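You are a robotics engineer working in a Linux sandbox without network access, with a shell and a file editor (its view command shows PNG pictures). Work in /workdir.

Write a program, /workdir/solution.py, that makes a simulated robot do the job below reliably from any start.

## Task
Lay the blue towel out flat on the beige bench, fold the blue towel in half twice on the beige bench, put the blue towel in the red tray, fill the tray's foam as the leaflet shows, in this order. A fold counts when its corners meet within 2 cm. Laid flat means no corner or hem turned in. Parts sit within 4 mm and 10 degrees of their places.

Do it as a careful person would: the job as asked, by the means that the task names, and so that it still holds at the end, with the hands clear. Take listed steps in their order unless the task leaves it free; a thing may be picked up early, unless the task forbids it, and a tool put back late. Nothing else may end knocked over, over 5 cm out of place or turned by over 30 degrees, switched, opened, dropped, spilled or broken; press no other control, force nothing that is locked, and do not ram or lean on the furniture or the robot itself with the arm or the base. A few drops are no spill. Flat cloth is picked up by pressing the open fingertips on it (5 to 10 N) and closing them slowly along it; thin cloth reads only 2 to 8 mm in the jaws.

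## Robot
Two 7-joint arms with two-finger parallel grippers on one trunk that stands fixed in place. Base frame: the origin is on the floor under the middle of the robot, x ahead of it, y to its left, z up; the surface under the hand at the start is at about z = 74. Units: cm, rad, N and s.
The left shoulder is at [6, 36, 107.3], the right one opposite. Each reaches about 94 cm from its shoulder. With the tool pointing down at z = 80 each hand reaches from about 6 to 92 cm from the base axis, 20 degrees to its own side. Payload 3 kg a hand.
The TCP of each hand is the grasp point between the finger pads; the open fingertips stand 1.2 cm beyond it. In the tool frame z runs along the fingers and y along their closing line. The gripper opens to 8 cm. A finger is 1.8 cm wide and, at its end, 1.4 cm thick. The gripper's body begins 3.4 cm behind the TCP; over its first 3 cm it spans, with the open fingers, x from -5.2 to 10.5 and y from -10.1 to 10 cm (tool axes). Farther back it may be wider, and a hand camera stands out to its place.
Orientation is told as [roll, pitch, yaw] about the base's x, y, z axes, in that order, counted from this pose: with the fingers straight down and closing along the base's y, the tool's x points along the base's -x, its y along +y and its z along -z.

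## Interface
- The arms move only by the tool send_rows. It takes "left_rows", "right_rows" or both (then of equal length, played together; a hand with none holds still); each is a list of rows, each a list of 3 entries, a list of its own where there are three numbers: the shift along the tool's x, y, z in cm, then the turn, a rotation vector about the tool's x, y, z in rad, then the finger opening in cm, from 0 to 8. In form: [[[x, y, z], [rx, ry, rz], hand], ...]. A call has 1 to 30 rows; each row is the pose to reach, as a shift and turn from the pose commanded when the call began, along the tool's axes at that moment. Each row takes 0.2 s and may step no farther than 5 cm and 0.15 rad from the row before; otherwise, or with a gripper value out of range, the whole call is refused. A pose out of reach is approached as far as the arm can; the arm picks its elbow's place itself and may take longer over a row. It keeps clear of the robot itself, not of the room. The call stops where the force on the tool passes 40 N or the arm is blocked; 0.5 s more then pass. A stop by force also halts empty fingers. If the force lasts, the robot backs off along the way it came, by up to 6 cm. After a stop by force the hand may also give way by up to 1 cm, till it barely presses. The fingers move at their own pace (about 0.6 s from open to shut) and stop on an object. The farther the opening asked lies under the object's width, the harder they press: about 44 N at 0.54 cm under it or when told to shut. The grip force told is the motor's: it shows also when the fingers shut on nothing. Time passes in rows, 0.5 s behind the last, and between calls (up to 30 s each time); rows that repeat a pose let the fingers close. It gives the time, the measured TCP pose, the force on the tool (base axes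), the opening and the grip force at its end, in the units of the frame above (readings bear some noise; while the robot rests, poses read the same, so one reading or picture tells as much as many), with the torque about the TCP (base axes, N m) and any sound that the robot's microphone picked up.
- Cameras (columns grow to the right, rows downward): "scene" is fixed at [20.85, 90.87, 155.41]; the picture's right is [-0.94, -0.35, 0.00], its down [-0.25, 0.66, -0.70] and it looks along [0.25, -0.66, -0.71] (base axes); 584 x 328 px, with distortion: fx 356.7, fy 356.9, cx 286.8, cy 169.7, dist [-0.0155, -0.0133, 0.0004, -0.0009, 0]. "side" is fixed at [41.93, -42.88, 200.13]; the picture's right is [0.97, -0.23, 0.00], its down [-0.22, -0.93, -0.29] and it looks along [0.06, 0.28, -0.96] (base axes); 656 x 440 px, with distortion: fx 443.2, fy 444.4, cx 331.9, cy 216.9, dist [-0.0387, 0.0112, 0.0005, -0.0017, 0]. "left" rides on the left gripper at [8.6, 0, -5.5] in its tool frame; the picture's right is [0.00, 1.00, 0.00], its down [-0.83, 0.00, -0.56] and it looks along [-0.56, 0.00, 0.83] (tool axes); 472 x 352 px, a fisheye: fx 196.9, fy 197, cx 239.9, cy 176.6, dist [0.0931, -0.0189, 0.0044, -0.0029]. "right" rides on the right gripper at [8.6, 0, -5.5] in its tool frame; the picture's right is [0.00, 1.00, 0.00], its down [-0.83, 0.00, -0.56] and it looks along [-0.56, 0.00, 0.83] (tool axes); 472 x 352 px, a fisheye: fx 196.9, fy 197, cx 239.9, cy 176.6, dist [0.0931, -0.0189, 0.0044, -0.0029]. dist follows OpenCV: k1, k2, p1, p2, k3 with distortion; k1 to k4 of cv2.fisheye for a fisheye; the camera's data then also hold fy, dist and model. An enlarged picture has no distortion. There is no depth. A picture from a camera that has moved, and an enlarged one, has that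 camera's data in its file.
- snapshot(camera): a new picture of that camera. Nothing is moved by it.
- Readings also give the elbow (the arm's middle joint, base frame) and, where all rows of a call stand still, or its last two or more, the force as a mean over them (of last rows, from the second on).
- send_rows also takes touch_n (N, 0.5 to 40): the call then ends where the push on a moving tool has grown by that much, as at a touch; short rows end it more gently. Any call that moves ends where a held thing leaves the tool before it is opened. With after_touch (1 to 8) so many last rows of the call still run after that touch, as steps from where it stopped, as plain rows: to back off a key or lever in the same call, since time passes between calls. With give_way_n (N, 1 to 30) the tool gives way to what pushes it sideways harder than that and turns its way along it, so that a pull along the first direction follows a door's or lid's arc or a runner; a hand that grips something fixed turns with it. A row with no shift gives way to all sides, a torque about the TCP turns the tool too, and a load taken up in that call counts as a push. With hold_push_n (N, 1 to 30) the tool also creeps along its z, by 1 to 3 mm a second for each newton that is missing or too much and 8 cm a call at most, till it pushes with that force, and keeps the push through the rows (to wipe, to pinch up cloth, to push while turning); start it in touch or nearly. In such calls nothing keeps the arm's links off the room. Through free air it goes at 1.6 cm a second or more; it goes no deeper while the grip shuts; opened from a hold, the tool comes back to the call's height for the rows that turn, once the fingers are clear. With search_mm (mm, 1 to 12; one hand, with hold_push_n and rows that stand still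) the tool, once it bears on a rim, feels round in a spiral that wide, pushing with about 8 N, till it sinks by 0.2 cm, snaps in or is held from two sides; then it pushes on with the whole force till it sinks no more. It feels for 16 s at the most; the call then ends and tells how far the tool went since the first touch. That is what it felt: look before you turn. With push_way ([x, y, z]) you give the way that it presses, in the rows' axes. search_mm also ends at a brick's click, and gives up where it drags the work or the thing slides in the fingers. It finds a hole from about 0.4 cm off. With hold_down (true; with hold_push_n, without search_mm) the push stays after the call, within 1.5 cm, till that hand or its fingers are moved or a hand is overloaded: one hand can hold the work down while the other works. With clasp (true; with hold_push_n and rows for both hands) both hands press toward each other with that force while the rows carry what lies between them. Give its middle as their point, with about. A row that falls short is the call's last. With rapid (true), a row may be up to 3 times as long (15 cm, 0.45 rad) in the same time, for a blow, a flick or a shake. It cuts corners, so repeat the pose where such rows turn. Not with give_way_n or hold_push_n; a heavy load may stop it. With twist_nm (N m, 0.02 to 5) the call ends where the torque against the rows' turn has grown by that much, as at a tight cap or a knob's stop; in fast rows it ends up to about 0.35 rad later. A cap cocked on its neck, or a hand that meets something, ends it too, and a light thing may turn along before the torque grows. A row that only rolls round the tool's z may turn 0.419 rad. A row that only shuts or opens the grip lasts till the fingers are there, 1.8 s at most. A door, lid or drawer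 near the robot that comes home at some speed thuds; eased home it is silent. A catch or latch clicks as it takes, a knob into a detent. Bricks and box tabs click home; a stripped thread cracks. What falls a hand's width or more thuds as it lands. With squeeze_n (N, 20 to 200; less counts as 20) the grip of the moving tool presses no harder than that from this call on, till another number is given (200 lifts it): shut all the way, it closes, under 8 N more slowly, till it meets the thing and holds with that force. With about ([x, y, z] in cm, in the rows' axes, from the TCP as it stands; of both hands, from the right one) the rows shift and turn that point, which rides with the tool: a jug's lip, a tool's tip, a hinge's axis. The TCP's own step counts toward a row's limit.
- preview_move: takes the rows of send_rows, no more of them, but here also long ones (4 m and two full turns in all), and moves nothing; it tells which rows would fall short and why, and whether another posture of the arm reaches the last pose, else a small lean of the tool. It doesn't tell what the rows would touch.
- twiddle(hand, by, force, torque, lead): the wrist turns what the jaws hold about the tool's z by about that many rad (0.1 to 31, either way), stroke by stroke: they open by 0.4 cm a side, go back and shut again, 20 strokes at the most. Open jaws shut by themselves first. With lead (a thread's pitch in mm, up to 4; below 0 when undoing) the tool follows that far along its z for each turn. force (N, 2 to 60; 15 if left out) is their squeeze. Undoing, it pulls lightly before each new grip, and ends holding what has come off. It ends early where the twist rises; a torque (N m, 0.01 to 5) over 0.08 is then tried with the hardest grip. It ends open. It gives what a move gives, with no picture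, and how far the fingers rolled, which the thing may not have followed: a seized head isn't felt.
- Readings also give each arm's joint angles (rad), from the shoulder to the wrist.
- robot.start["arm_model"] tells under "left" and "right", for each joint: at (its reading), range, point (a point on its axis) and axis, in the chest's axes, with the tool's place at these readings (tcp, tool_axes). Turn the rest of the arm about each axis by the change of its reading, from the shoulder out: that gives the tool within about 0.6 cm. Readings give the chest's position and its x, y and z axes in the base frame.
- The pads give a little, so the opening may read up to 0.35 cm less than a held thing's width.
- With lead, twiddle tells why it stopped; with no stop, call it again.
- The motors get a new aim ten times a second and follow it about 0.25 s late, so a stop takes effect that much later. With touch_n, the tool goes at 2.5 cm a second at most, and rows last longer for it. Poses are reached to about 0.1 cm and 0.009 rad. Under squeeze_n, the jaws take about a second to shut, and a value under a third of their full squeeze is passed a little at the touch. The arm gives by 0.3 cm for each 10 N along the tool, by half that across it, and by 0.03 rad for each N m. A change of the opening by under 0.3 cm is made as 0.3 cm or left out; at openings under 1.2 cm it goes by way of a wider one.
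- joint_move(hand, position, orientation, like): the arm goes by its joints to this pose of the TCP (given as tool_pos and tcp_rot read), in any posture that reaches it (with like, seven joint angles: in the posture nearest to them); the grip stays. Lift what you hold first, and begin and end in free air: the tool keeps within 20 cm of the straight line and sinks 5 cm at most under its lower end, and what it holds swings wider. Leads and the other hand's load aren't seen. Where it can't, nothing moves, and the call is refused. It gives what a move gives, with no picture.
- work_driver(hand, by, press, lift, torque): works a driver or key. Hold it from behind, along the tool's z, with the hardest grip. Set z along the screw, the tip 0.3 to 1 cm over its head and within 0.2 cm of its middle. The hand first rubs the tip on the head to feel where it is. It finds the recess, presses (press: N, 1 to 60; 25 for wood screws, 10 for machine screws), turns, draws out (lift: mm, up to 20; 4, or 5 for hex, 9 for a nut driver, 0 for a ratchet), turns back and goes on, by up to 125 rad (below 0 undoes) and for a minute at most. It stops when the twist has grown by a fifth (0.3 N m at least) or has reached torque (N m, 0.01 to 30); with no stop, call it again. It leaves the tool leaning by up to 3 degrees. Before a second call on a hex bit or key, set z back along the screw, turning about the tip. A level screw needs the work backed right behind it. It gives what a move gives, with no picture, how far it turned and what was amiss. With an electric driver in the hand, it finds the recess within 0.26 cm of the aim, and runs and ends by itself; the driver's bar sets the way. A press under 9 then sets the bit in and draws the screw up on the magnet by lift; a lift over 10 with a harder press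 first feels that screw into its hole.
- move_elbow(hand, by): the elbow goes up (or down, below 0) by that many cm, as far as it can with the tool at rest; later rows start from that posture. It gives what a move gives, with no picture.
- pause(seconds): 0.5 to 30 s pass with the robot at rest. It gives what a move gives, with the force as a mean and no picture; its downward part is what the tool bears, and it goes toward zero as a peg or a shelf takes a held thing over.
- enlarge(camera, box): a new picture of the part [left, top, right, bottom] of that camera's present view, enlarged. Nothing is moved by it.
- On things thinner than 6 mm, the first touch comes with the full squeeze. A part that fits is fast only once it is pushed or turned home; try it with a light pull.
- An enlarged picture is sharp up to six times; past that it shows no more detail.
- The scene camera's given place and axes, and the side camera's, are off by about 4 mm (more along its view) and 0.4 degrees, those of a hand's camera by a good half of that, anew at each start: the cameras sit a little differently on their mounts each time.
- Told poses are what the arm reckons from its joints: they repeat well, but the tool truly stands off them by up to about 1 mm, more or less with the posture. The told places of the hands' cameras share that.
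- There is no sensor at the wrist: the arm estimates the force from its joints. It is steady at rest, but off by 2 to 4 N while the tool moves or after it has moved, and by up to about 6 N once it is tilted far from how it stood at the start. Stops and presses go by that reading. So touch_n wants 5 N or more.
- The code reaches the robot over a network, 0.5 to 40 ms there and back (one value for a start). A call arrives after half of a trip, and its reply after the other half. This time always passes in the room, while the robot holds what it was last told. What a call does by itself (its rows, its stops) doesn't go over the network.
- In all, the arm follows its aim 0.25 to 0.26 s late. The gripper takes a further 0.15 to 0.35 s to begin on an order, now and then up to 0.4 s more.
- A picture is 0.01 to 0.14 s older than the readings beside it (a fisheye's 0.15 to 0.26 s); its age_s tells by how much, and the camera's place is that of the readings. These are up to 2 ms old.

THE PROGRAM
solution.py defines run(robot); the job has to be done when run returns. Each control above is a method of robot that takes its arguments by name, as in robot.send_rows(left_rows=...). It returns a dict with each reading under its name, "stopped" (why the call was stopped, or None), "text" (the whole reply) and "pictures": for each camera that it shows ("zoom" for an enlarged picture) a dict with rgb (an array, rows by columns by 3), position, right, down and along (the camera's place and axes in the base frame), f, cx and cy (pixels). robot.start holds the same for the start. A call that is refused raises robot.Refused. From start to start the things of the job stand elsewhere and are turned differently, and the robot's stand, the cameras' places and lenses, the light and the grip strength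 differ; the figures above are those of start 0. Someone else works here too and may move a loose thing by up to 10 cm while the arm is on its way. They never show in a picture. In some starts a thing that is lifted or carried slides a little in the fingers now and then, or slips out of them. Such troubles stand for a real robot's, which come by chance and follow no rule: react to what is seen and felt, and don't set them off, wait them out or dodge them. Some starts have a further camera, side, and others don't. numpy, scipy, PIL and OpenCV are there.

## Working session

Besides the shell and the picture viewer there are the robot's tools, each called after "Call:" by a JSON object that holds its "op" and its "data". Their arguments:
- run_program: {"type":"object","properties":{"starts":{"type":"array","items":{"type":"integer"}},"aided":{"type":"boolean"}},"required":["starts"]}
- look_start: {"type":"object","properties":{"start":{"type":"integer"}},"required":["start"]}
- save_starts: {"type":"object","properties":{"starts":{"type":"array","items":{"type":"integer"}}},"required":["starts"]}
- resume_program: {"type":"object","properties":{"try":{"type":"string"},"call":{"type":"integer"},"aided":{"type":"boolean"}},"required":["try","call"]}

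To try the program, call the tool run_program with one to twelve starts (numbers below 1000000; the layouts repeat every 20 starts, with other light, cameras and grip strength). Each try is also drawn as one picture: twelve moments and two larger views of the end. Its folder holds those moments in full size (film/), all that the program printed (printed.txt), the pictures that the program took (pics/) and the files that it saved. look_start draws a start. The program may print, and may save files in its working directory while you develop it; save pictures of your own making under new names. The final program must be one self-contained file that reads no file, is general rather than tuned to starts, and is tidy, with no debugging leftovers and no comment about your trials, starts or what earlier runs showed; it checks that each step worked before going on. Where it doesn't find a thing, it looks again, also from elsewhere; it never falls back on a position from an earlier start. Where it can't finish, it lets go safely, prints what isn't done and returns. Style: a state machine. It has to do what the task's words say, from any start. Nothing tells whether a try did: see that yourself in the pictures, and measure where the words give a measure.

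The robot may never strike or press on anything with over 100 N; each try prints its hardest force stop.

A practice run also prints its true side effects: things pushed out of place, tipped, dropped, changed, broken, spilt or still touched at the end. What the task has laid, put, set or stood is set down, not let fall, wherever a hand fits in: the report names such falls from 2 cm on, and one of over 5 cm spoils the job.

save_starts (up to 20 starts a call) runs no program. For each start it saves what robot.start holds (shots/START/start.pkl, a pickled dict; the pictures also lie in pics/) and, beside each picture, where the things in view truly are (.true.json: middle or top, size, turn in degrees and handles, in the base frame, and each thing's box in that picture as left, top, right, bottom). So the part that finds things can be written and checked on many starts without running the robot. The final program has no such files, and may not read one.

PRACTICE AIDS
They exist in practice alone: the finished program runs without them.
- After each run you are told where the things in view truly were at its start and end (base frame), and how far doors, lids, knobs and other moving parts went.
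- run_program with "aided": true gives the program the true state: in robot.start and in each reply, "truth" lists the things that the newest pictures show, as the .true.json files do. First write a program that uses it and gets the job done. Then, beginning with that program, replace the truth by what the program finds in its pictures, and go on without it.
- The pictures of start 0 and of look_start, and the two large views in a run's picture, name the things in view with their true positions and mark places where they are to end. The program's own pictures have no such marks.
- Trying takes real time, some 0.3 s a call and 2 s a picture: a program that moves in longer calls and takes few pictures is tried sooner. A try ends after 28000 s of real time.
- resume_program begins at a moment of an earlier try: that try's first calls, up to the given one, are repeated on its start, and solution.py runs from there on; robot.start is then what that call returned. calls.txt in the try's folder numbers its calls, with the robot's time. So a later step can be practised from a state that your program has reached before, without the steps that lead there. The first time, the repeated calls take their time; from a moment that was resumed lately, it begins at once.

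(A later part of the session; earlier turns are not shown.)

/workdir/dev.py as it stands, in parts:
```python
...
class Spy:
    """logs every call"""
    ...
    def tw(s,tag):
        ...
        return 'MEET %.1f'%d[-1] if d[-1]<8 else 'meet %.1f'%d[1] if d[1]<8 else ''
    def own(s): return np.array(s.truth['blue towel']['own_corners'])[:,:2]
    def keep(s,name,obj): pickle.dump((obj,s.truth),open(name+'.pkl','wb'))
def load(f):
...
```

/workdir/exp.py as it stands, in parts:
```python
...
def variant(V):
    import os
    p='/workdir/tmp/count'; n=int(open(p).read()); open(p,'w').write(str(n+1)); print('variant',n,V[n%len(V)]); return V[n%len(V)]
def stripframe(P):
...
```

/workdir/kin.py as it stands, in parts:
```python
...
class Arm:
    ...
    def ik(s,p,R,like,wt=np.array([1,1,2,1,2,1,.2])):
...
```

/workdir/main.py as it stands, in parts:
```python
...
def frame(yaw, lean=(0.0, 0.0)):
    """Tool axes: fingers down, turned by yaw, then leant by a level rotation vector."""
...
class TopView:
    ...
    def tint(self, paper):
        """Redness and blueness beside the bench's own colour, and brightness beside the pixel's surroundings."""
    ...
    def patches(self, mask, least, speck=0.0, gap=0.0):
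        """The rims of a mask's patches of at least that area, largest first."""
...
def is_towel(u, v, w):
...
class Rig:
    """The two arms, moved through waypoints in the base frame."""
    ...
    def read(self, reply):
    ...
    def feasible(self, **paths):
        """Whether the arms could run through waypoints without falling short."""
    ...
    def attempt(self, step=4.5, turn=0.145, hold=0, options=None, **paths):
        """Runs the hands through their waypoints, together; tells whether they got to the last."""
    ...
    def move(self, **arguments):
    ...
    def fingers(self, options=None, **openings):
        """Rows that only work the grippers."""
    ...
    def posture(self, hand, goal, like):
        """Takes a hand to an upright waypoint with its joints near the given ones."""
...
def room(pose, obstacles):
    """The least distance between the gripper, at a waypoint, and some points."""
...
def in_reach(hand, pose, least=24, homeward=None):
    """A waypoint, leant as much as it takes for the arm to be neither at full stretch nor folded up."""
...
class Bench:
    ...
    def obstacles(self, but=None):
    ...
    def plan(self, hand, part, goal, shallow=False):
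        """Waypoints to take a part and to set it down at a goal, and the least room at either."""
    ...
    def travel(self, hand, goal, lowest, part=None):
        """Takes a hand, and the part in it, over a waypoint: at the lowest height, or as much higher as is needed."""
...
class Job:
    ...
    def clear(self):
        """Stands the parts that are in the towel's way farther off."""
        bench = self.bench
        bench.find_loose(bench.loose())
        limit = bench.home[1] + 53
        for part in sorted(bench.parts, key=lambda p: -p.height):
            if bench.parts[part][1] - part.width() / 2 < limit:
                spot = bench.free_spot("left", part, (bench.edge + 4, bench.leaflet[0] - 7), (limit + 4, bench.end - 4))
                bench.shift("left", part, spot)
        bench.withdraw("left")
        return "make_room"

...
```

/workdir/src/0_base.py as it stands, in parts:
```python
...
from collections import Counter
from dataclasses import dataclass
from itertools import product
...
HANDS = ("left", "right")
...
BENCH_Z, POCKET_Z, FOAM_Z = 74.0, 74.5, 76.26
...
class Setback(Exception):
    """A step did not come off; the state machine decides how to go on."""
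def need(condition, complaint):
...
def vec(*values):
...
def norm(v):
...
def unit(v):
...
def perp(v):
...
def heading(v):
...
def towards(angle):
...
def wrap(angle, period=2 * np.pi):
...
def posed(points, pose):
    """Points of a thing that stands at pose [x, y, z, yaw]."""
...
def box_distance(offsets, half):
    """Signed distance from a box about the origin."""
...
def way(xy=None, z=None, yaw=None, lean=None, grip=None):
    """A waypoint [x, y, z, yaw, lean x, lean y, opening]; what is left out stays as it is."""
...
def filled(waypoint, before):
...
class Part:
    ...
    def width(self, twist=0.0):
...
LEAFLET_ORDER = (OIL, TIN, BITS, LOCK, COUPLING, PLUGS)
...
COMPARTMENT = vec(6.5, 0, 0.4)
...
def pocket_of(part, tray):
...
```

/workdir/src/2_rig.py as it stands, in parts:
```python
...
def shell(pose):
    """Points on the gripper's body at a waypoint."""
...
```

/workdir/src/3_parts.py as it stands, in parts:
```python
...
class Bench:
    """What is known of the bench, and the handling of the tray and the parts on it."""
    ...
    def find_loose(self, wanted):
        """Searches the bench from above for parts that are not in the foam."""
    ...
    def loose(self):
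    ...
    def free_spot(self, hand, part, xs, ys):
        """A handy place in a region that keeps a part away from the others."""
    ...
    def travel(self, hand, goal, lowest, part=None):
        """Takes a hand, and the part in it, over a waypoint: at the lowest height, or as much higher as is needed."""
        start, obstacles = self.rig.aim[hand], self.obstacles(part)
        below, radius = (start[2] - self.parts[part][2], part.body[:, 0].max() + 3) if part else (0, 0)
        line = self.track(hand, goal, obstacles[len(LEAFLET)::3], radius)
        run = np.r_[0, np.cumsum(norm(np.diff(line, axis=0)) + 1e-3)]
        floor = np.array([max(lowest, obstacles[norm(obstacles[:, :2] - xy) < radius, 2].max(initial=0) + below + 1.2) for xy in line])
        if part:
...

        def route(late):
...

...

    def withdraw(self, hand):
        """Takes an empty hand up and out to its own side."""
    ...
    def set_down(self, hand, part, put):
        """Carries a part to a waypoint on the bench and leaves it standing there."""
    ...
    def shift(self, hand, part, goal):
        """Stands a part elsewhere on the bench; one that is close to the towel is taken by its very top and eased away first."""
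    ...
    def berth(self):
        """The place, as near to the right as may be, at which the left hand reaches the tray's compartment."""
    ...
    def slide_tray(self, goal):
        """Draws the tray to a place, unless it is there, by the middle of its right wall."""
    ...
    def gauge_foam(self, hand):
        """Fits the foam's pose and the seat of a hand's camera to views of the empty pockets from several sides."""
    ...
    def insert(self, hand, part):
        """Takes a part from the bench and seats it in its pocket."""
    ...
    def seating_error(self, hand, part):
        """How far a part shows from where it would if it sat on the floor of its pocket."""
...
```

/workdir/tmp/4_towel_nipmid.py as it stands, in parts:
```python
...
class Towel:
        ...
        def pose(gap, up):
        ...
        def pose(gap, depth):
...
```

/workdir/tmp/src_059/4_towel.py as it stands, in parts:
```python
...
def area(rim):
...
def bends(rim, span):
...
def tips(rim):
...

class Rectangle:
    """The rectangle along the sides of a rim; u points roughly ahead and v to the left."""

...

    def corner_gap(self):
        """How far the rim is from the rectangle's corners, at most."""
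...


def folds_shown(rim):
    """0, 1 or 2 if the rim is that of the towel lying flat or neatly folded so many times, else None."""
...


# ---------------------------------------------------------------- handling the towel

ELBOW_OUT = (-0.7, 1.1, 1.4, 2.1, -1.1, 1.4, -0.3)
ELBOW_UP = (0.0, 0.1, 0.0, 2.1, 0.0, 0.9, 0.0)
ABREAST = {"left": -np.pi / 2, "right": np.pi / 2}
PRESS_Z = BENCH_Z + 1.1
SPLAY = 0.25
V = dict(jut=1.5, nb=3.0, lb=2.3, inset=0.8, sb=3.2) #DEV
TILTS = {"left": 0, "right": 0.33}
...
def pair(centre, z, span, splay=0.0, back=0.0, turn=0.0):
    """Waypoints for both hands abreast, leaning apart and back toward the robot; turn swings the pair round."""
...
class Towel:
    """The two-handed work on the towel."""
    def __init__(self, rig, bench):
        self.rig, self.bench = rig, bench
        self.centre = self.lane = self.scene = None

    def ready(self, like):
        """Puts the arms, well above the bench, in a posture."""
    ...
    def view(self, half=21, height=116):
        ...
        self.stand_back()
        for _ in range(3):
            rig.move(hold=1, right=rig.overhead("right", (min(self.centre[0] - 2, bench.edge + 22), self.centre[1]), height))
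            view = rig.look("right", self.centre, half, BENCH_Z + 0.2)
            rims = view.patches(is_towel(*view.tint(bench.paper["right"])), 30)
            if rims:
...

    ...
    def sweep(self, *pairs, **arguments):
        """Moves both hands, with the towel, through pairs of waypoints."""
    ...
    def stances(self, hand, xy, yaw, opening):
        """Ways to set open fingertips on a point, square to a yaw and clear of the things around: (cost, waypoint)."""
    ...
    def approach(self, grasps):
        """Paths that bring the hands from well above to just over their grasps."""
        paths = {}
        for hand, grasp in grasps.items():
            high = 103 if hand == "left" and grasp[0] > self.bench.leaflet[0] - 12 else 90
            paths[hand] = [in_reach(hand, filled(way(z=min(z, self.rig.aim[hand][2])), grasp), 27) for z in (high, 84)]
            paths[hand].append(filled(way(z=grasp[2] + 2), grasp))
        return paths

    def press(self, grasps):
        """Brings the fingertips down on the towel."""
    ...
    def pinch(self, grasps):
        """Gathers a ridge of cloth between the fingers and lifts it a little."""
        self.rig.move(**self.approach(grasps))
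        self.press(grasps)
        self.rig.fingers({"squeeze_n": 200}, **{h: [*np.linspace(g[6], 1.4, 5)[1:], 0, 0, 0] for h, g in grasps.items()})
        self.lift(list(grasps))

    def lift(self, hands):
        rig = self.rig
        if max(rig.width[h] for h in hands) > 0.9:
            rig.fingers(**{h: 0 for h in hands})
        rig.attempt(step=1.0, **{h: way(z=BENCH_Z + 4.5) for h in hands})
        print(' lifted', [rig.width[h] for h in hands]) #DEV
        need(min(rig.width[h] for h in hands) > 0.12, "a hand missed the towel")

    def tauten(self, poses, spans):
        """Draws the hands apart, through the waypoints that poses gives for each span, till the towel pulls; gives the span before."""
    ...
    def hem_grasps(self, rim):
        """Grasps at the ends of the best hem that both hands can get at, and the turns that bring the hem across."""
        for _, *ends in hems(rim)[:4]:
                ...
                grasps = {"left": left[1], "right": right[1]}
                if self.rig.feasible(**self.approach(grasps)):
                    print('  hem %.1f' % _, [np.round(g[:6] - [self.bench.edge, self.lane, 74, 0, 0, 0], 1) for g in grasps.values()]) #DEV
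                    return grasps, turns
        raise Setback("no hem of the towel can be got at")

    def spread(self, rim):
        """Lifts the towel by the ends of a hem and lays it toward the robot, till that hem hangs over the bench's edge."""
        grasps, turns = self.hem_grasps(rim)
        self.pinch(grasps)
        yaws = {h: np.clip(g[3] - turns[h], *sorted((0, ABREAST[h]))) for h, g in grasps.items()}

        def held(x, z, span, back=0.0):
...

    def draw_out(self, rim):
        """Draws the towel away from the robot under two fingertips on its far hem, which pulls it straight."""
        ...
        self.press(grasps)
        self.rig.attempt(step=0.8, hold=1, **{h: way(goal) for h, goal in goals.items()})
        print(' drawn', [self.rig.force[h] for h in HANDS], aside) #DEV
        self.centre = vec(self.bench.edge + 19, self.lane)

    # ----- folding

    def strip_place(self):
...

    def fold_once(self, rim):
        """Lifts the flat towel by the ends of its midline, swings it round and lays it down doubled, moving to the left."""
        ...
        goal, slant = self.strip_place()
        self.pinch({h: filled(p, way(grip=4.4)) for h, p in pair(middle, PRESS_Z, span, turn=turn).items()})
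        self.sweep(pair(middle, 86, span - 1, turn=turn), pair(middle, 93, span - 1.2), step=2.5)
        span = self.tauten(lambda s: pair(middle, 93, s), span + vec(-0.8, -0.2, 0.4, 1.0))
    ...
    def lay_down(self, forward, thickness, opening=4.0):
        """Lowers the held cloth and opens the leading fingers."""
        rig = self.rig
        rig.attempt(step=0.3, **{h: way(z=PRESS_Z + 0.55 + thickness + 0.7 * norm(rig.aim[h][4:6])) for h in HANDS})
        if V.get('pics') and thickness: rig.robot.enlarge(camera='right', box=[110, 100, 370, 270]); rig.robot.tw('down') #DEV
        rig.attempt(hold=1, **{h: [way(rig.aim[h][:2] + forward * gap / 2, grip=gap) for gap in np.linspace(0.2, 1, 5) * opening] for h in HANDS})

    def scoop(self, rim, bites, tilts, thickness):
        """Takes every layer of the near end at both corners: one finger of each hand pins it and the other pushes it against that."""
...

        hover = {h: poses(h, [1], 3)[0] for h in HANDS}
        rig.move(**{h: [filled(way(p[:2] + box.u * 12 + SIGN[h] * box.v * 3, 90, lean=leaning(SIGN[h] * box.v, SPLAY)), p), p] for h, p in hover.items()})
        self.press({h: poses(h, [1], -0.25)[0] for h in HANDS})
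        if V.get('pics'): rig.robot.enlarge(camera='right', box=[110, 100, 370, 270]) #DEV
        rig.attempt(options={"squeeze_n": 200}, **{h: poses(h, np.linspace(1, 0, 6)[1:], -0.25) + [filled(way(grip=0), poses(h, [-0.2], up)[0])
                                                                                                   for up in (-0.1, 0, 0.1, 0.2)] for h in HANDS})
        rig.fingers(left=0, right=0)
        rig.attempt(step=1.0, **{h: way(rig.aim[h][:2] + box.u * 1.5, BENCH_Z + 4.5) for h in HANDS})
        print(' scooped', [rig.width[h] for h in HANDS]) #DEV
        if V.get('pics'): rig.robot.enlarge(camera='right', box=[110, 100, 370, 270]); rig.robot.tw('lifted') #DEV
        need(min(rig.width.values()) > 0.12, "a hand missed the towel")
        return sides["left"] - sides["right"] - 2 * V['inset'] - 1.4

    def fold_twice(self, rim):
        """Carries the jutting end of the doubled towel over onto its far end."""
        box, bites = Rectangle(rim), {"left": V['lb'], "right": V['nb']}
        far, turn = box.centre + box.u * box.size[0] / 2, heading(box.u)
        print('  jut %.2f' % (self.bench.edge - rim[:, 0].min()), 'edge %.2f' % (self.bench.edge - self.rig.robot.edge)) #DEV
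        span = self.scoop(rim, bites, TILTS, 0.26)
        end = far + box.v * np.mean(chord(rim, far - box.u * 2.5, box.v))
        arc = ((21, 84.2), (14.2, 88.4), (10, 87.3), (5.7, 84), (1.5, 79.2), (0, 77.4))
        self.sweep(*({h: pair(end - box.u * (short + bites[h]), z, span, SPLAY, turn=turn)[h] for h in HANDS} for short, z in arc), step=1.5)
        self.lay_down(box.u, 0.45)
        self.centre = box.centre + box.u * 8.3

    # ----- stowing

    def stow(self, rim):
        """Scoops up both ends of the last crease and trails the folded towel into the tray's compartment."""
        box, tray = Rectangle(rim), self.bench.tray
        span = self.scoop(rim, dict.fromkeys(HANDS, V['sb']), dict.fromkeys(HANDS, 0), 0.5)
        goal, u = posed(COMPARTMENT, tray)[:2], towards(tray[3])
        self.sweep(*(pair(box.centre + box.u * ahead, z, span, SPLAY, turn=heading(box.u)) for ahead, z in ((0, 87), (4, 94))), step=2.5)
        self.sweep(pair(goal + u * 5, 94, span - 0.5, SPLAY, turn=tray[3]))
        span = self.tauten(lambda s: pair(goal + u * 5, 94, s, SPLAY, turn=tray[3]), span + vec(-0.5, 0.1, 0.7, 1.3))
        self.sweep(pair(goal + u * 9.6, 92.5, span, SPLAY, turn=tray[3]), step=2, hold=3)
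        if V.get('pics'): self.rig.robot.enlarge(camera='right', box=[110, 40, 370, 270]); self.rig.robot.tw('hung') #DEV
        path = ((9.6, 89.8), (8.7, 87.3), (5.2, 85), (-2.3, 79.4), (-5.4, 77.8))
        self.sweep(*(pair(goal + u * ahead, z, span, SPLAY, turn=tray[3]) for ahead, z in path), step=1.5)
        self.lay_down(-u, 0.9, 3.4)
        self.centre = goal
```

```bash
cd /workdir; python - <<'E'
def sub(f,a,b,n=1):
    s=open(f).read(); assert s.count(a)>=1,(f,a); open(f,'w').write(s.replace(a,b) if n==0 else s.replace(a,b,n))
f='src/3_parts.py'
sub(f,"(start[2] - self.parts[part][2], part.body","(self.carried[2][2] - BENCH_Z, part.body")
f='src/4_towel.py'
s=open(f).read()
i=s.index('def folds_shown'); k=s.index('# ---------------------------------------------------------------- handling the towel')
s=s[:i]+'''def grooves(view, rim, margin):
    """The area of the dark lines that hems and pleats draw inside a rim, farther in than a margin."""
    inside = cv2.fillPoly(np.zeros(view.seen.shape, np.uint8), [((rim - view.origin) / view.res).astype(np.int32)], 1)
    deep = cv2.distanceTransform(inside, cv2.DIST_L2, 5) * view.res > margin
    shade = np.log(cv2.GaussianBlur(view.rgb[..., 1:].sum(-1) + 20, (0, 0), 1.0))
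    groove = cv2.morphologyEx(shade, cv2.MORPH_BLACKHAT, cv2.getStructuringElement(cv2.MORPH_ELLIPSE, (7, 7)))
    return (deep & (groove > 0.05)).sum() * view.res ** 2


# least and most of the short and of the long side, widest gap at a corner, most groove
NEAT = (((32.0, 35.0), (32.0, 35.0), 1.1, np.inf), ((15.5, 17.5), (32.0, 34.8), 1.3, 1.0), ((15.5, 17.6), (15.5, 17.9), 1.4, 1.0))


def is_neat(view, rim, folds):
    """Whether the towel lies flat, or folded so many times with its corners together."""
    box, (*sides, gap, groove) = Rectangle(rim), NEAT[folds]
    return (all(low < size < high for size, (low, high) in zip(sorted(box.size), sides)) and area(rim) > 0.96 * box.size.prod()
            and box.corner_gap() < gap and grooves(view, rim, 1.8) < groove)


'''+s[k:]
open(f,'w').write(s)
sub(f,'''ELBOW_UP = (''','''ELBOW_AHEAD = (-0.3, 0.9, 1.1, 2.6, -2.1, 1.0, 1.3)
ELBOW_UP = (''')
sub(f,'''                if self.rig.feasible(**self.approach(grasps)):
''','''                apart = min(room(left[1], shell(right[1])), room(right[1], shell(left[1])))
                if apart > 1.5 and self.rig.feasible(**self.approach(grasps)):
''')
sub(f,'''        """Paths that bring the hands from well above to just over their grasps."""
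        paths = {}
        for hand, grasp in grasps.items():
            high = 103 if hand == "left" and grasp[0] > self.bench.leaflet[0] - 12 else 90
            paths[hand] = [in_reach(hand, filled(way(z=min(z, self.rig.aim[hand][2])), grasp), 27) for z in (high, 84)]
            paths[hand].append(filled(way(z=grasp[2] + 2), grasp))
        return paths
''','''        """Paths that bring the hands from well above to just over their grasps, the right one ahead of the left."""
        paths = {}
        for hand, grasp in grasps.items():
            start, top = self.rig.aim[hand], 103 if hand == "left" and grasp[0] > self.bench.leaflet[0] - 12 else 90
            high, low = (in_reach(hand, filled(way(z=min(z, start[2])), grasp), 27) for z in (top, 84))
            paths[hand] = [high if hand == "right" else 0.7 * start + 0.3 * high, high, low, filled(way(z=grasp[2] + 2), grasp)]
        return paths
''')
sub(f,'''        for _ in range(3):
            if rig.attempt(step=0.25, hold=1, **grasps):
                break
''','''        rig.rub(step=0.25, hold=1, **grasps)
''')
sub(f,'''        self.rig.move(**self.approach(grasps))
        self.press(grasps)
        self.rig.fingers({"squeeze_n": 200}, **{h: [*np.linspace(g[6], 1.4, 5)[1:], 0, 0, 0] for h, g in grasps.items()})
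        self.lift(list(grasps))

    def lift(self, hands):
        rig = self.rig
        if max(rig.width[h] for h in hands) > 0.9:
            rig.fingers(**{h: 0 for h in hands})
        rig.attempt(step=1.0, **{h: way(z=BENCH_Z + 4.5) for h in hands})
''','''        self.press(grasps)
        closing = {h: [filled(way(grip=gap), g) for gap in (*np.linspace(g[6], 1.4, 5)[1:], 0, 0, 0)] for h, g in grasps.items()}
        self.rig.rub(options={"squeeze_n": 200}, **closing)
        self.lift(list(grasps), vec(0, 0))

    def lift(self, hands, shift):
        rig = self.rig
        if max(rig.width[h] for h in hands) > 0.5:
            rig.fingers(**{h: 0 for h in hands})
        rig.rub(step=1.0, **{h: way(rig.aim[h][:2] + shift, BENCH_Z + 4.5, grip=0) for h in hands})
''')
sub(f,'''        grasps, turns = self.hem_grasps(rim)
        self.pinch(grasps)
''','''        grasps, turns = self.hem_grasps(rim)
        self.rig.move(**self.approach(grasps))
        self.pinch(grasps)
''')
sub(f,'''        self.rig.attempt(step=0.8, hold=1, **{h: way(goal) for h, goal in goals.items()})
''','''        self.rig.rub(step=0.8, hold=1, **goals)
''')
sub(f,'''        self.pinch({h: filled(p, way(grip=4.4)) for h, p in pair(middle, PRESS_Z, span, turn=turn).items()})
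''','''        grasps = {h: filled(p, way(grip=4.4)) for h, p in pair(middle, PRESS_Z, span, turn=turn).items()}
        self.rig.move(**self.approach(grasps))
        self.pinch(grasps)
''')
sub(f,'''    # ----- folding
''','''    def shake_out(self, rim):
        """Hangs the towel by the sharpest corner that a hand can get at and trails it out on the bench."""
        rig, sharp, edge = self.rig, bends(rim, 10), self.bench.edge
        options = []
        for k, hand in product(tips(rim), HANDS):
            inward = unit(rim[(k + 10) % len(rim)] + rim[k - 10] - 2 * rim[k])
            point = rim[k] + 2.6 * inward
            if point[0] > edge + 2:
                options += [(0.3 * cost - sharp[k] + 0.04 * norm(point - self.hint), hand, grasp)
                            for cost, grasp in self.stances(hand, point, heading(inward), 3.6)]
        for _, hand, grasp in sorted(options, key=lambda option: option[0])[:12]:
            if rig.feasible(**self.approach({hand: grasp})):
                break
        else:
            raise Setback("no corner of the towel can be got at")
        print('  tip', hand, np.round(grasp[:6] - [edge, self.lane, 74, 0, 0, 0], 1)) #DEV
        if hand == "left":
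            self.bench.withdraw("right")
        rig.move(**{hand: [*self.approach({hand: grasp})[hand][:-1], way(z=grasp[2] + 3)]})
        rig.attempt(step=0.25, options={"touch_n": 6}, **{hand: grasp})
        grasp[2] = max(grasp[2], rig.pos[hand][2] - 0.3)
        self.pinch({hand: grasp})
        far, near = (vec(edge + x, self.lane + y) for x, y in ((min(30, 72 - edge), 15), (8, -15)))
        path = [way(rig.aim[hand], 96), way(far, 122, ABREAST[hand], (0, 0)), way(far, 118), way(0.9 * far + 0.1 * near, 110), way(near, 78)]
        rig.move(step=3, **{hand: [in_reach(hand, filled(p, rig.aim[hand] * [1, 1, 1, 0, 0, 0, 1] + [0, 0, 0, ABREAST[hand], 0, 0, 0]), 27) for p in path]})
        rig.fingers(**{hand: [2, 4, 5, 5]})
        self.centre = (far + near) / 2

    def put_down(self):
        """Lays whatever the hands hold of the towel on the bench."""
        rig = self.rig
        hands = [h for h in HANDS if rig.aim[h][6] == 0]
        if any(rig.width[h] > 0.12 and rig.pos[h][2] > 81 for h in hands):
            middle = np.mean([rig.aim[h][:3] for h in hands], 0)
            ahead = min(8 + 0.6 * (middle[2] - 78), 24)
            shifts = (vec(self.bench.edge + x, self.lane, z) - middle for x, z in ((ahead, middle[2]), (8, 78.5)))
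            poses = [{h: filled(way(rig.aim[h][:2] + shift[:2], rig.aim[h][2] + shift[2]), rig.aim[h]) for h in hands} for shift in shifts]
            rig.attempt(step=3, **{h: [in_reach(h, p[h], 27) for p in poses] for h in hands})
            self.centre = vec(self.bench.edge + 16, self.lane)

    # ----- folding
''')
sub(f,'''        self.centre = self.lane = self.scene = None
''','''        self.centre = self.lane = self.scene = self.hint = None
''')
sub(f,'''        rig.attempt(step=0.3, **{h: way(z=PRESS_Z + 0.55 + thickness + 0.7 * norm(rig.aim[h][4:6])) for h in HANDS})
''','''        rig.rub(step=0.3, **{h: way(z=PRESS_Z + 0.55 + thickness + 0.7 * norm(rig.aim[h][4:6])) for h in HANDS})
''')
sub(f,'''        rig.attempt(hold=1, **{h: [way(rig.aim[h][:2] + forward * gap / 2, grip=gap) for gap in np.linspace(0.2, 1, 5) * opening] for h in HANDS})
''','''        rig.rub(hold=1, **{h: [in_reach(h, filled(way(rig.aim[h][:2] + forward * gap / 2, grip=gap), rig.aim[h]), 0)
                               for gap in np.linspace(0.2, 1, 5) * opening] for h in HANDS})
''')
s=open(f).read()
i=s.index('        hover = {h: poses(h, [1], 3)[0]')
s=s[:i]+'''        hover = {h: poses(h, [1], 3)[0] for h in HANDS}
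        rig.posture("right", filled(way(hover["right"][:2] + box.u * 3, 88), hover["right"]), ELBOW_AHEAD)
        high = filled(way(hover["left"][:2] + box.u * 6 + box.v * 3, 90), hover["left"])
        rig.move(left=[high, hover["left"]], right=[way(grip=hover["right"][6]), hover["right"]])
        self.press({h: poses(h, [1], -0.25)[0] for h in HANDS})
        if V.get('pics'): rig.robot.enlarge(camera='right', box=[110, 100, 370, 270]) #DEV
        shut = {h: [filled(way(grip=0), poses(h, [-0.2], up)[0]) for up in (-0.1, 0, 0.1, 0.2)] for h in HANDS}
        rig.rub(options={"squeeze_n": 200}, **{h: poses(h, np.linspace(1, 0, 6)[1:], -0.25) + shut[h] for h in HANDS})
        rig.fingers(left=0, right=0)
        self.lift(HANDS, box.u * 2.8)
        if V.get('pics'): rig.robot.enlarge(camera='right', box=[110, 100, 370, 270]); rig.robot.tw('lifted') #DEV
        return sides["left"] - sides["right"] - 2 * V['inset'] - 1.4

    def far_corner(self, box, expected):
        """Where the right hand, on its way there, sees the doubled towel's far right corner."""
        view = self.rig.look("right", expected + box.v * 2, 7, BENCH_Z + 0.25, 0.07)
        around = box_distance((view.xy - expected) @ np.array([box.u, box.v]).T - (0, 2), (5, 5)) < 0
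        rims = view.patches(is_towel(*view.tint(self.bench.paper["right"])) & around, 12)
        corner = right_corner(rims[0], box.u) if rims else expected
        print('  corner', corner - expected) #DEV
        return corner if norm(corner - expected) < 3 else expected

    def fold_twice(self, rim):
        """Carries the jutting end of the doubled towel over onto its far end."""
        box, bites = Rectangle(rim), {"left": V['lb'], "right": V['nb']}
        turn, corner = heading(box.u), right_corner(rim, box.u)
        print('  jut %.2f' % (self.bench.edge - rim[:, 0].min()), 'edge %.2f' % (self.bench.edge - self.rig.robot.edge)) #DEV
        span = self.scoop(rim, bites, TILTS, 0.26)

        def arc(*points):
            end = corner + box.v * (span / 2 + V['inset'] + 0.7) - box.u * 0.5
            return ({h: pair(end - box.u * (short + bites[h]), z, span, SPLAY, turn=turn)[h] for h in HANDS} for short, z in points)

        self.sweep(*arc((20, 84.2), (14.2, 88.2), (10, 87.1), (6, 84)), step=1.5, hold=2)
        corner = self.far_corner(box, corner)
        if V.get('pics'): self.rig.robot.tw('arc'); print('   seen', corner - self.rig.robot.o[:2]) #DEV
        self.sweep(*arc((1.5, 79.2), (0, 77.4)), step=1.5)
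        self.lay_down(box.u, 0.45)
        self.centre = box.centre + box.u * 8.3

    # ----- stowing

    def stow(self, rim):
        """Scoops up both ends of the last crease and trails the folded towel into the tray's compartment."""
        box, tray = Rectangle(rim), self.bench.tray
        span = self.scoop(rim, dict.fromkeys(HANDS, V['sb']), dict.fromkeys(HANDS, 0), 0.5)
        goal, u = posed(COMPARTMENT, tray)[:2], towards(tray[3])

        def held(ahead, z, span):
            return pair(goal + u * ahead, z, span, SPLAY, turn=tray[3])

        self.sweep(*(pair(box.centre + box.u * ahead, z, span, SPLAY, turn=heading(box.u)) for ahead, z in ((1, 86), (5, 92), (5, 97))), step=2.5)
        self.sweep(held(5, 97, span - 0.5), step=3.5)
        span = self.tauten(lambda s: held(5, 97, s), span + vec(-0.5, 0.1, 0.7, 1.3))
        self.sweep(held(9.4, 93, span), step=2, hold=3)
        if V.get('pics'): self.rig.robot.enlarge(camera='right', box=[110, 40, 370, 270]); self.rig.robot.tw('hung') #DEV
        self.sweep(*(held(ahead, z, span) for ahead, z in ((9.4, 91), (8.2, 88.8), (4.6, 85.2), (-3.2, 79.2), (-6.3, 77.8))), step=1.2)
        self.lay_down(-u, 0.9, 3.0)
        self.centre = goal
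'''
s=s.replace('''class Rectangle:''','''def right_corner(rim, u):
    """Where a rim's far side, along u, meets its right side."""
    ahead, aside = rim @ u, rim @ perp(u)
    x, y = ahead[np.argmax(ahead - aside)], aside[np.argmax(ahead - aside)]
    far, right = (ahead > x - 2) & (np.abs(aside - y - 2.5) < 1.2), (aside < y + 2) & (np.abs(ahead - x + 2.5) < 1.2)
    return u * (np.median(ahead[far]) if far.any() else x) + perp(u) * (np.median(aside[right]) if right.any() else y)


class Rectangle:''')
open(f,'w').write(s)
E
cat > src/5_job.py <<'E'
# ---------------------------------------------------------------- the job

STEPS = ("lay the towel flat", "fold it twice", "put it in the tray", "fill the foam", "put the tray back")

# state: (how often it may be entered, where to go on after a setback in it)
STATES = {
    "survey": (3, "survey"),
    "clear": (8, "clear"),
    "make_room": (12, "make_room"),
    "assess": (40, "make_room"),
    "spread": (12, "make_room"),
    "draw_out": (14, "make_room"),
    "shake_out": (10, "make_room"),
    "fold_once": (7, "make_room"),
    "fold_twice": (7, "make_room"),
    "stow": (6, "make_room"),
    "dock": (10, "dock"),
    "fill": (20, "dock"),
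    "tidy": (3, "tidy"),
}


class Job:
    """The state machine: each state does its step, checks it and names the next state."""

    def __init__(self, robot):
        self.robot, self.rig = robot, Rig(robot)
        self.bench = Bench(self.rig)
        self.towel = Towel(self.rig, self.bench)
        self.visits, self.misses, self.done, self.rim = Counter(), Counter(), set(), None
        self.tried = []

    def run(self, state="survey"):
        while state:
            limit, fallback = STATES[state]
            self.visits[state] += 1
            if self.visits[state] > limit:
                print(f"Giving up on '{state}'.")
                state = None if state in ("survey", "tidy") else "tidy"
                continue
            try:
                print('>>', state, self.mark()) #DEV
                state = getattr(self, state)()
            except (Setback, self.robot.Refused) as trouble:
                print(f"Setback in '{state}': {trouble}")
                self.let_go(state)
                state = fallback
        undone = [step for step in STEPS if step not in self.done]
        print("Not done: " + "; ".join(undone) if undone else "The job is done.")

    def let_go(self, state):
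        """Puts down whatever is held and takes the open hands up."""
        rig, bench = self.rig, self.bench
        with suppress(Setback, self.robot.Refused):
            if bench.carried and rig.width[bench.carried[0]] > 1:
                bench.set_down(*bench.carried)
            elif not bench.carried and self.towel.lane is not None:
                self.towel.put_down()
        bench.carried = None
        for hand in HANDS:
            with suppress(self.robot.Refused):
                rig.fingers(**{hand: [min(8, max(rig.aim[hand][6], rig.width[hand] + 1.5, 3))] * 3})
                rig.attempt(**{hand: in_reach(hand, filled(way(z=max(88, rig.aim[hand][2])), rig.aim[hand]))})

    # ----- making ready

    def survey(self):
        self.bench.survey()
        self.towel.lane = self.bench.home[1] + 23.7
        self.towel.centre = self.towel.hint = vec(self.bench.edge + 22, self.towel.lane + 7)
        return "clear"

    def in_the_way(self, part, pose):
        return pose[1] - part.width() / 2 < self.bench.home[1] + 53

    def clear(self):
        """Stands the parts that are in the towel's way farther off."""
        bench = self.bench
        if self.visits["clear"] > 1:
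            self.towel.ready(ELBOW_UP)
        bench.find_loose(bench.loose())
        while True:
            blocking = [part for part, pose in bench.parts.items() if self.in_the_way(part, pose)]
            if not blocking:
                bench.withdraw("left")
                return "make_room"
            part = max(blocking, key=lambda p: p.height - 3 * self.misses[p])
            self.misses[part] += 1
            bench.shift("left", part, bench.free_spot("left", part, (bench.edge + 4, bench.leaflet[0] - 7), (bench.home[1] + 57, bench.end - 4)))
            self.misses[part] = 0

    def make_room(self):
        """Has the tray a little to the right, and the arms ready for the towel."""
        bench, aside = self.bench, self.bench.home - vec(0, 7, 0, 0)
        if norm(bench.tray[:2] - aside[:2]) > 1.5:
            if self.visits["make_room"] > 1:
                self.towel.ready(ELBOW_UP)
            bench.slide_tray(aside)
        bench.heap = bench.heap[:0]
        self.towel.ready(ELBOW_OUT)
        return "assess"

    # ----- the towel

    def look(self, folds):
        """Looks at the towel; tells whether it lies neatly with so many folds."""
        self.rim = self.towel.view(*((13, 105) if folds == 2 else (21, 116)))
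        self.info(folds) #DEV
        return is_neat(self.towel.scene, self.rim, folds)

    def assess(self):
        """Chooses what brings the towel nearer to lying flat."""
        self.done -= set(STEPS[:3])
        flat, box = self.look(0), Rectangle(self.rim)
        near = box.centre[0] - box.size[0] / 2 - self.bench.edge
        if flat and abs(box.centre[1] - self.towel.lane) < 4 and near < 6:
            self.done.add(STEPS[0])
            self.tried = []
            return "fold_once"
        if box.size[1] > 30 and area(self.rim) > 750 and near < 1 and self.tried[-2:] != ["draw_out"] * 2:
            state = "draw_out"
        elif area(self.rim) < 320 and self.visits["fold_twice"] and "shake_out" not in self.tried[-1:]:
            state = "shake_out"
        else:
            state = "shake_out" if self.tried[-2:] == ["spread"] * 2 else "spread"
        self.tried.append(state)
        return state

    def spread(self):
        choice = self.towel.hem_grasps(self.rim)
        if not choice:
            self.tried.append("shake_out")
            return "shake_out"
        self.towel.spread(*choice)
        return "assess"

    def draw_out(self):
        self.towel.draw_out(self.rim)
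        return "assess"

    def shake_out(self):
        self.towel.shake_out(self.rim)
        return "assess"

    def fold_once(self):
        self.towel.fold_once(self.rim)
        need(self.look(1), "the first fold is not neat")
        return "fold_twice"

    def fold_twice(self):
        self.towel.fold_twice(self.rim)
        need(self.look(2), "the second fold is not neat")
        self.done.add(STEPS[1])
        return "stow"

    def stow(self):
        bench = self.bench
        if norm(bench.berth()[:2] - bench.tray[:2]) > 1.5:
            bench.slide_tray(bench.berth())
            need(self.look(2), "the folded towel was disturbed")
        self.towel.stow(self.rim)
        self.look(2)
        inside = box_distance((self.rim - posed(COMPARTMENT, bench.tray)[:2]) @ posed(np.eye(3), bench.tray * [0, 0, 0, 1])[:2, :2].T, (11.1, 10.7))
        need(inside.max() < 0.5 and grooves(self.towel.scene, self.rim, 2.2) < 6, "the towel does not lie folded in the tray")
        self.done.add(STEPS[2])
        return "dock"

    # ----- the foam

    def dock(self):
        """Brings the foam within the left hand's reach, and finds it and the parts that are still to go in."""
        bench = self.bench
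        self.towel.ready(ELBOW_UP)
        bench.withdraw("left")
        bench.slide_tray(bench.dock())
        bench.find_loose(bench.loose())
        bench.gauge_foam("left")
        return "fill"

    def fill(self):
        bench = self.bench
        part = bench.loose()[0]
        bench.insert("left", part)
        bench.seating_error("left", part)
        if bench.loose():
            return "fill"
        self.done.add(STEPS[3])
        return "tidy"

    def tidy(self):
        """Slides the tray back to where it stood and takes the hands away."""
        bench = self.bench
        if STEPS[3] not in self.done:
            self.towel.ready(ELBOW_UP)
        bench.withdraw("left")
        bench.slide_tray(bench.home)
        self.done.add(STEPS[4])


def run(robot):
    Job(robot).run()
E
python - <<'E'
def sub(f,a,b,n=1):
    s=open(f).read(); assert s.count(a)>=1,(f,a); open(f,'w').write(s.replace(a,b) if n==0 else s.replace(a,b,n))
sub('/workdir/src/0_base.py','from dataclasses','from contextlib import suppress\nfrom dataclasses')
f='/workdir/src/4_towel.py'
sub(f,'''        raise Setback("no hem of the towel can be got at")

    def spread(self, rim):''','''
    def spread(self, grasps, turns):''')
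sub(f,'''        grasps, turns = self.hem_grasps(rim)
''','')
sub(f,'and the turns that bring the hem across."""','and the turns that bring the hem across; or None."""')
sub('/workdir/src/5_job.py','def let_go(self, state)','def let_go(self)')
sub('/workdir/src/5_job.py','self.let_go(state)','self.let_go()')
E
cat > devrun.py <<'E'
import sys,traceback,pickle,os
import main
from main import *
from dev import Spy
NAMES={p.name:p for p in LEAFLET_ORDER}
def mark(j):
    b,t,r=j.bench,j.towel,j.robot
    S=dict(aim={h:a.copy() for h,a in j.rig.aim.items()},trim=j.rig.trim,mount=j.rig.mount,bench={k:v for k,v in vars(b).items() if k not in('rig','parts','seated','carried')},parts={p.name:q for p,q in b.parts.items()},seated=[p.name for p in b.seated],towel=dict(centre=t.centre,lane=t.lane,hint=t.hint),job=dict(visits=j.visits,done=j.done,rim=j.rim,tried=j.tried),scene=t.scene if j.rim is not None and len(j.done)==1 else None)
    pickle.dump(S,open('state%d.pkl'%r.n,'wb')); return '@%d t%.0f'%(r.n,r.t)
def restore(j,run,n):
    S=pickle.load(open('/workdir/runs/%s_start%d/state%d.pkl'%(run,j.robot.no,n),'rb'))
    j.rig.aim,j.rig.trim,j.rig.mount=S['aim'],S['trim'],S['mount']; vars(j.bench).update(S['bench']); vars(j.towel).update(S['towel']); vars(j).update(S.get('job',{})); j.towel.scene=S.get('scene')
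    j.bench.parts={NAMES[k]:q for k,q in S['parts'].items()}; j.bench.seated=[NAMES[k] for k in S['seated']]
def info(j,folds):
    r,rim,v=j.robot,j.rim,j.towel.scene; R=Rectangle(rim); r.tw('look%d'%folds); r.keep('look%d_%d'%(folds,r.n),(rim,v.rgb.astype(np.uint8),v.origin))
    print('   neat',is_neat(v,rim,folds),R.size,'area %.0f fill %.3f gap %.1f'%(area(rim),area(rim)/R.size.prod(),R.corner_gap()),'groove %.1f %.1f'%(grooves(v,rim,1.0),grooves(v,rim,1.8)),'c',R.centre-[r.edge,j.towel.lane],'%.2f'%heading(R.u))
Job.mark=mark; Job.info=info
def guard(robot,go):
    r=Spy(robot)
    try: go(Job(r),r)
    except Setback as e: print('ABORT',e)
    except Exception: print(traceback.format_exc())
    r.report()
def variant(V):
    p='/workdir/tmp/count'; n=int(open(p).read()); open(p,'w').write(str(n+1)); print('variant',n,V[n%len(V)]); return V[n%len(V)]
E
python - <<'E'
s=open('/workdir/dev.py').read()
s=s.replace("    def own(s)","""    def report(s):
        T=s.truth
        if 'red tray' not in T: return
        from main import LEAFLET_ORDER,pocket_of,vec,wrap
        t=T['red tray']; tray=vec(*t['centre'][:2],74,np.radians(t['yaw']+90)); s.tw('end')
        print('END tray',tray[:2]-s.T['red tray']['centre'][:2],'%.1f'%np.degrees(tray[3]),' '.join('%s %.2f/%.2f/%.0f'%(p.name[:3],np.linalg.norm(T[p.name]['centre'][:2]-pocket_of(p,tray)[:2]),T[p.name]['centre'][2]-s.T[p.name]['centre'][2]-.5,np.degrees(wrap(np.radians(T[p.name]['yaw'])-pocket_of(p,tray)[3],p.period)) if p.period else 0) for p in LEAFLET_ORDER if p.name in T))
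    def own(s)""")
open('/workdir/dev.py','w').write(s)
E
cat > solution.py <<'E'
import sys
sys.path.insert(0,'/workdir')
from devrun import *
def run(robot): guard(robot,go)
def go(j,r):
    main.V['pics']=1
    j.run()
E
python build.py; python -c "import main"; python -m pyflakes main.py 2>/dev/null | head
```

```text
(no output)
```

```bash
cd /workdir; cat > tmp/t_fake.py <<'E'
import sys,pickle,io,contextlib; sys.path.insert(0,'/workdir')
from main import *
from kin import Arm
np.set_printoptions(precision=1,suppress=True,legacy='1.25',linewidth=200)
T=pickle.load(open('/workdir/data/truth.pkl','rb')); S0=pickle.load(open('/workdir/shots/0/start.pkl','rb'))
ARM=Arm(S0['arm_model']['left'],np.array([0,0,107.3]))
class Fake(Rig):
    def __init__(s):
        s.aim={'left':vec(50,40,100,0,0,0,8),'right':vec(50,-40,100,0,0,0,8)}; s.width={'left':8,'right':8}; s.pos={h:s.aim[h][:3] for h in HANDS}; s.axes={}; s.log=[]; s.q=np.array([0,.1,0,2.1,0,.9,0.])
    def send(s,poses,options):
        for h,p in poses.items():
            s.log+=[(q,s.b.carried[1] if s.b.carried else s.part) for q in p]; s.aim[h]=p[-1].copy(); s.pos[h]=p[-1][:3]; s.width[h]=p[-1][6] or s.part.width()
            s.axes[h]=frame(p[-1][3],p[-1][4:6])
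        return True
def check(rig,b,tag,out):
    worst=(9,None); qlo=np.full(7,9.); qhi=-qlo; err=0; top=0
    for p,part in rig.log:
        p=p.copy(); p[6]=max(p[6],part.width()*(p[6]==0)); r=room(p,b.obstacles(part))
        if r<worst[0]: worst=(r,p)
    for p,part in rig.log[::2]:
        like=np.array([rig.q[0],rig.q[1],0,rig.q[3],0,rig.q[5],rig.q[6]]); q,e=ARM.ik(p[:3],frame(p[3],p[4:6]),like,np.array([0,0,2,0,1,0,0])); rig.q=q; err=max(err,e); qlo=np.minimum(qlo,q); qhi=np.maximum(qhi,q)
    flag=worst[0]<0.3 or err>.3 or qlo[5]<0 or qlo[6]<-3.45 or qhi[6]>1.95
    if flag or '-v' in sys.argv: print('  ',tag,'room %.1f'%worst[0],worst[1][:4],'err %.1f q6 %.2f q7 %.2f %.2f'%(err,qlo[5],qlo[6],qhi[6]),out.strip()[:70])
    rig.log=[]
for n in map(int,sys.argv[1].split(',')):
    t=T[n]; rig=Fake(); b=Bench(rig); rig.b=b; b.edge=t['beige bench_top']['top'][0]-24.4; b.home=vec(*t['red tray']['centre'][:2],74,0); b.tray=b.home.copy(); b.end=b.home[1]+11.5+79
    L=t['leaflet']; yaw=np.radians(L['yaw']+90); c=vec(*L['centre'][:2]); b.leaflet=vec(*(c-towards(yaw)*6.6-perp(towards(yaw))*21),74,yaw)
    b.parts={p:vec(*t[p.name]['centre'][:2],74,np.radians(t[p.name]['yaw'])) for p in LEAFLET_ORDER}
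    def inspect(hand,part,goal):
        g=b.plan(hand,part,goal)[0]; rig.fingers(left=8); b.travel(hand,way(g,87,g[3],(0,0),8),87)
    b.inspect=inspect; b.check_held=lambda *a:0
    print(n,'dock',b.dock()[:2],b.dock()[1]-b.home[1])
    for part in sorted(b.parts,key=lambda p:-p.height):
        if b.parts[part][1]-part.width()/2<b.home[1]+53:
            rig.part=part; o=io.StringIO()
            try:
                with contextlib.redirect_stdout(o): b.shift('left',part,b.free_spot('left',part,(b.edge+4,b.leaflet[0]-7),(b.home[1]+57,b.end-4)))
            except Setback as e: print('   !!',part.name,e,o.getvalue()); b.parts[part]=b.free_spot('left',part,(b.edge+4,b.leaflet[0]-7),(b.home[1]+57,b.end-4))
            check(rig,b,'park',o.getvalue())
    b.tray=b.dock()
    for part in LEAFLET_ORDER:
        rig.part=part; o=io.StringIO()
        try:
            with contextlib.redirect_stdout(o): b.insert('left',part)
        except Setback as e: print('   !!',part.name,e,o.getvalue())
        b.tray[2]-=3; check(rig,b,'fill',o.getvalue()); b.tray[2]+=3
E
(timeout 560 python tmp/t_fake.py 0,1,2,3,4,5,6,7,8,9 > tmp/o1.txt 2>&1 &  timeout 560 python tmp/t_fake.py 10,11,12,13,14,15,16,17,18,19 > tmp/o2.txt 2>&1; wait); cat tmp/o1.txt tmp/o2.txt
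```

```text
0 dock [ 56.5 -14. ] 20.0
   fill room 1.2 [48.  35.2 79.   1.6] err 2.7 q6 0.14 q7 -2.58 1.98 take l air 1.1 [46.4 45.1 77.5  1.6  0.3 -0. ] -3.4 in [ 0.   0.  -0.4
1 dock [ 56.5 -14. ] 15.0
   fill room 0.2 [ 49.  -21.5  77.9   0. ] err 0.0 q6 0.51 q7 -0.34 0.80 take l air 0.6 [62.4 54.  77.8  0.  -0.   0.3] 0.0 in [ 0.   0.  -0.4]
2 dock [ 61.5 -12.5] 11.5
   fill room 1.3 [ 54.  -20.   77.6  -3.1] err 31.5 q6 0.24 q7 -2.33 1.22 take l air 1.0 [66.4 33.  77.5  0.8  0.2 -0.2] -3.1 in [ 0.   0.  -0.4
   fill room 0.5 [54.3 -4.5 77.4 -3.1] err 84.5 q6 2.05 q7 -2.45 -0.05 take l ear 0.3 [58.2 38.8 77.4 -0.1  0.   0. ] -3.1 in [ 0.   0.  -0.4
3 dock [66.5 -8. ] 16.0
Traceback (most recent call last):
  File "/workdir/tmp/t_fake.py", line 44, in <module>
    with contextlib.redirect_stdout(o): b.insert('left',part)
                                        ~~~~~~~~^^^^^^^^^^^^^
  File "/workdir/main.py", line 798, in insert
    self.inspect(hand, part, pocket)
    ~~~~~~~~~~~~^^^^^^^^^^^^^^^^^^^^
  File "/workdir/tmp/t_fake.py", line 30, in inspect
    g=b.plan(hand,part,goal)[0]; rig.fingers(left=8); b.travel(hand,way(g,87,g[3],(0,0),8),87)
      ~~~~~~^^^^^^^^^^^^^^^^
  File "/workdir/main.py", line 603, in plan
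    take = self.stance(hand, part, self.parts[part], (twist, tip, level), 0.5 if shallow else 0.8, skews)
  File "/workdir/main.py", line 592, in stance
    clear = room(grasp, obstacles)
  File "/workdir/main.py", line 466, in room
    return min(box_distance(q - middle, half).min() for middle, half in boxes)
  File "/workdir/main.py", line 466, in <genexpr>
    return min(box_distance(q - middle, half).min() for middle, half in boxes)
               ~~~~~~~~~~~~~~~~~~~~~~~~~~~~~~~~~~^^
ValueError: zero-size array to reduction operation minimum which has no identity
10 dock [ 56.5 -14. ] 20.0
Traceback (most recent call last):
  File "/workdir/tmp/t_fake.py", line 44, in <module>
    with contextlib.redirect_stdout(o): b.insert('left',part)
                                        ~~~~~~~~^^^^^^^^^^^^^
  File "/workdir/main.py", line 798, in insert
    self.inspect(hand, part, pocket)
    ~~~~~~~~~~~~^^^^^^^^^^^^^^^^^^^^
  File "/workdir/tmp/t_fake.py", line 30, in inspect
    g=b.plan(hand,part,goal)[0]; rig.fingers(left=8); b.travel(hand,way(g,87,g[3],(0,0),8),87)
      ~~~~~~^^^^^^^^^^^^^^^^
  File "/workdir/main.py", line 603, in plan
    take = self.stance(hand, part, self.parts[part], (twist, tip, level), 0.5 if shallow else 0.8, skews)
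  File "/workdir/main.py", line 592, in stance
    clear = room(grasp, obstacles)
  File "/workdir/main.py", line 466, in room
    return min(box_distance(q - middle, half).min() for middle, half in boxes)
  File "/workdir/main.py", line 466, in <genexpr>
    return min(box_distance(q - middle, half).min() for middle, half in boxes)
               ~~~~~~~~~~~~~~~~~~~~~~~~~~~~~~~~~~^^
ValueError: zero-size array to reduction operation minimum which has no identity
```

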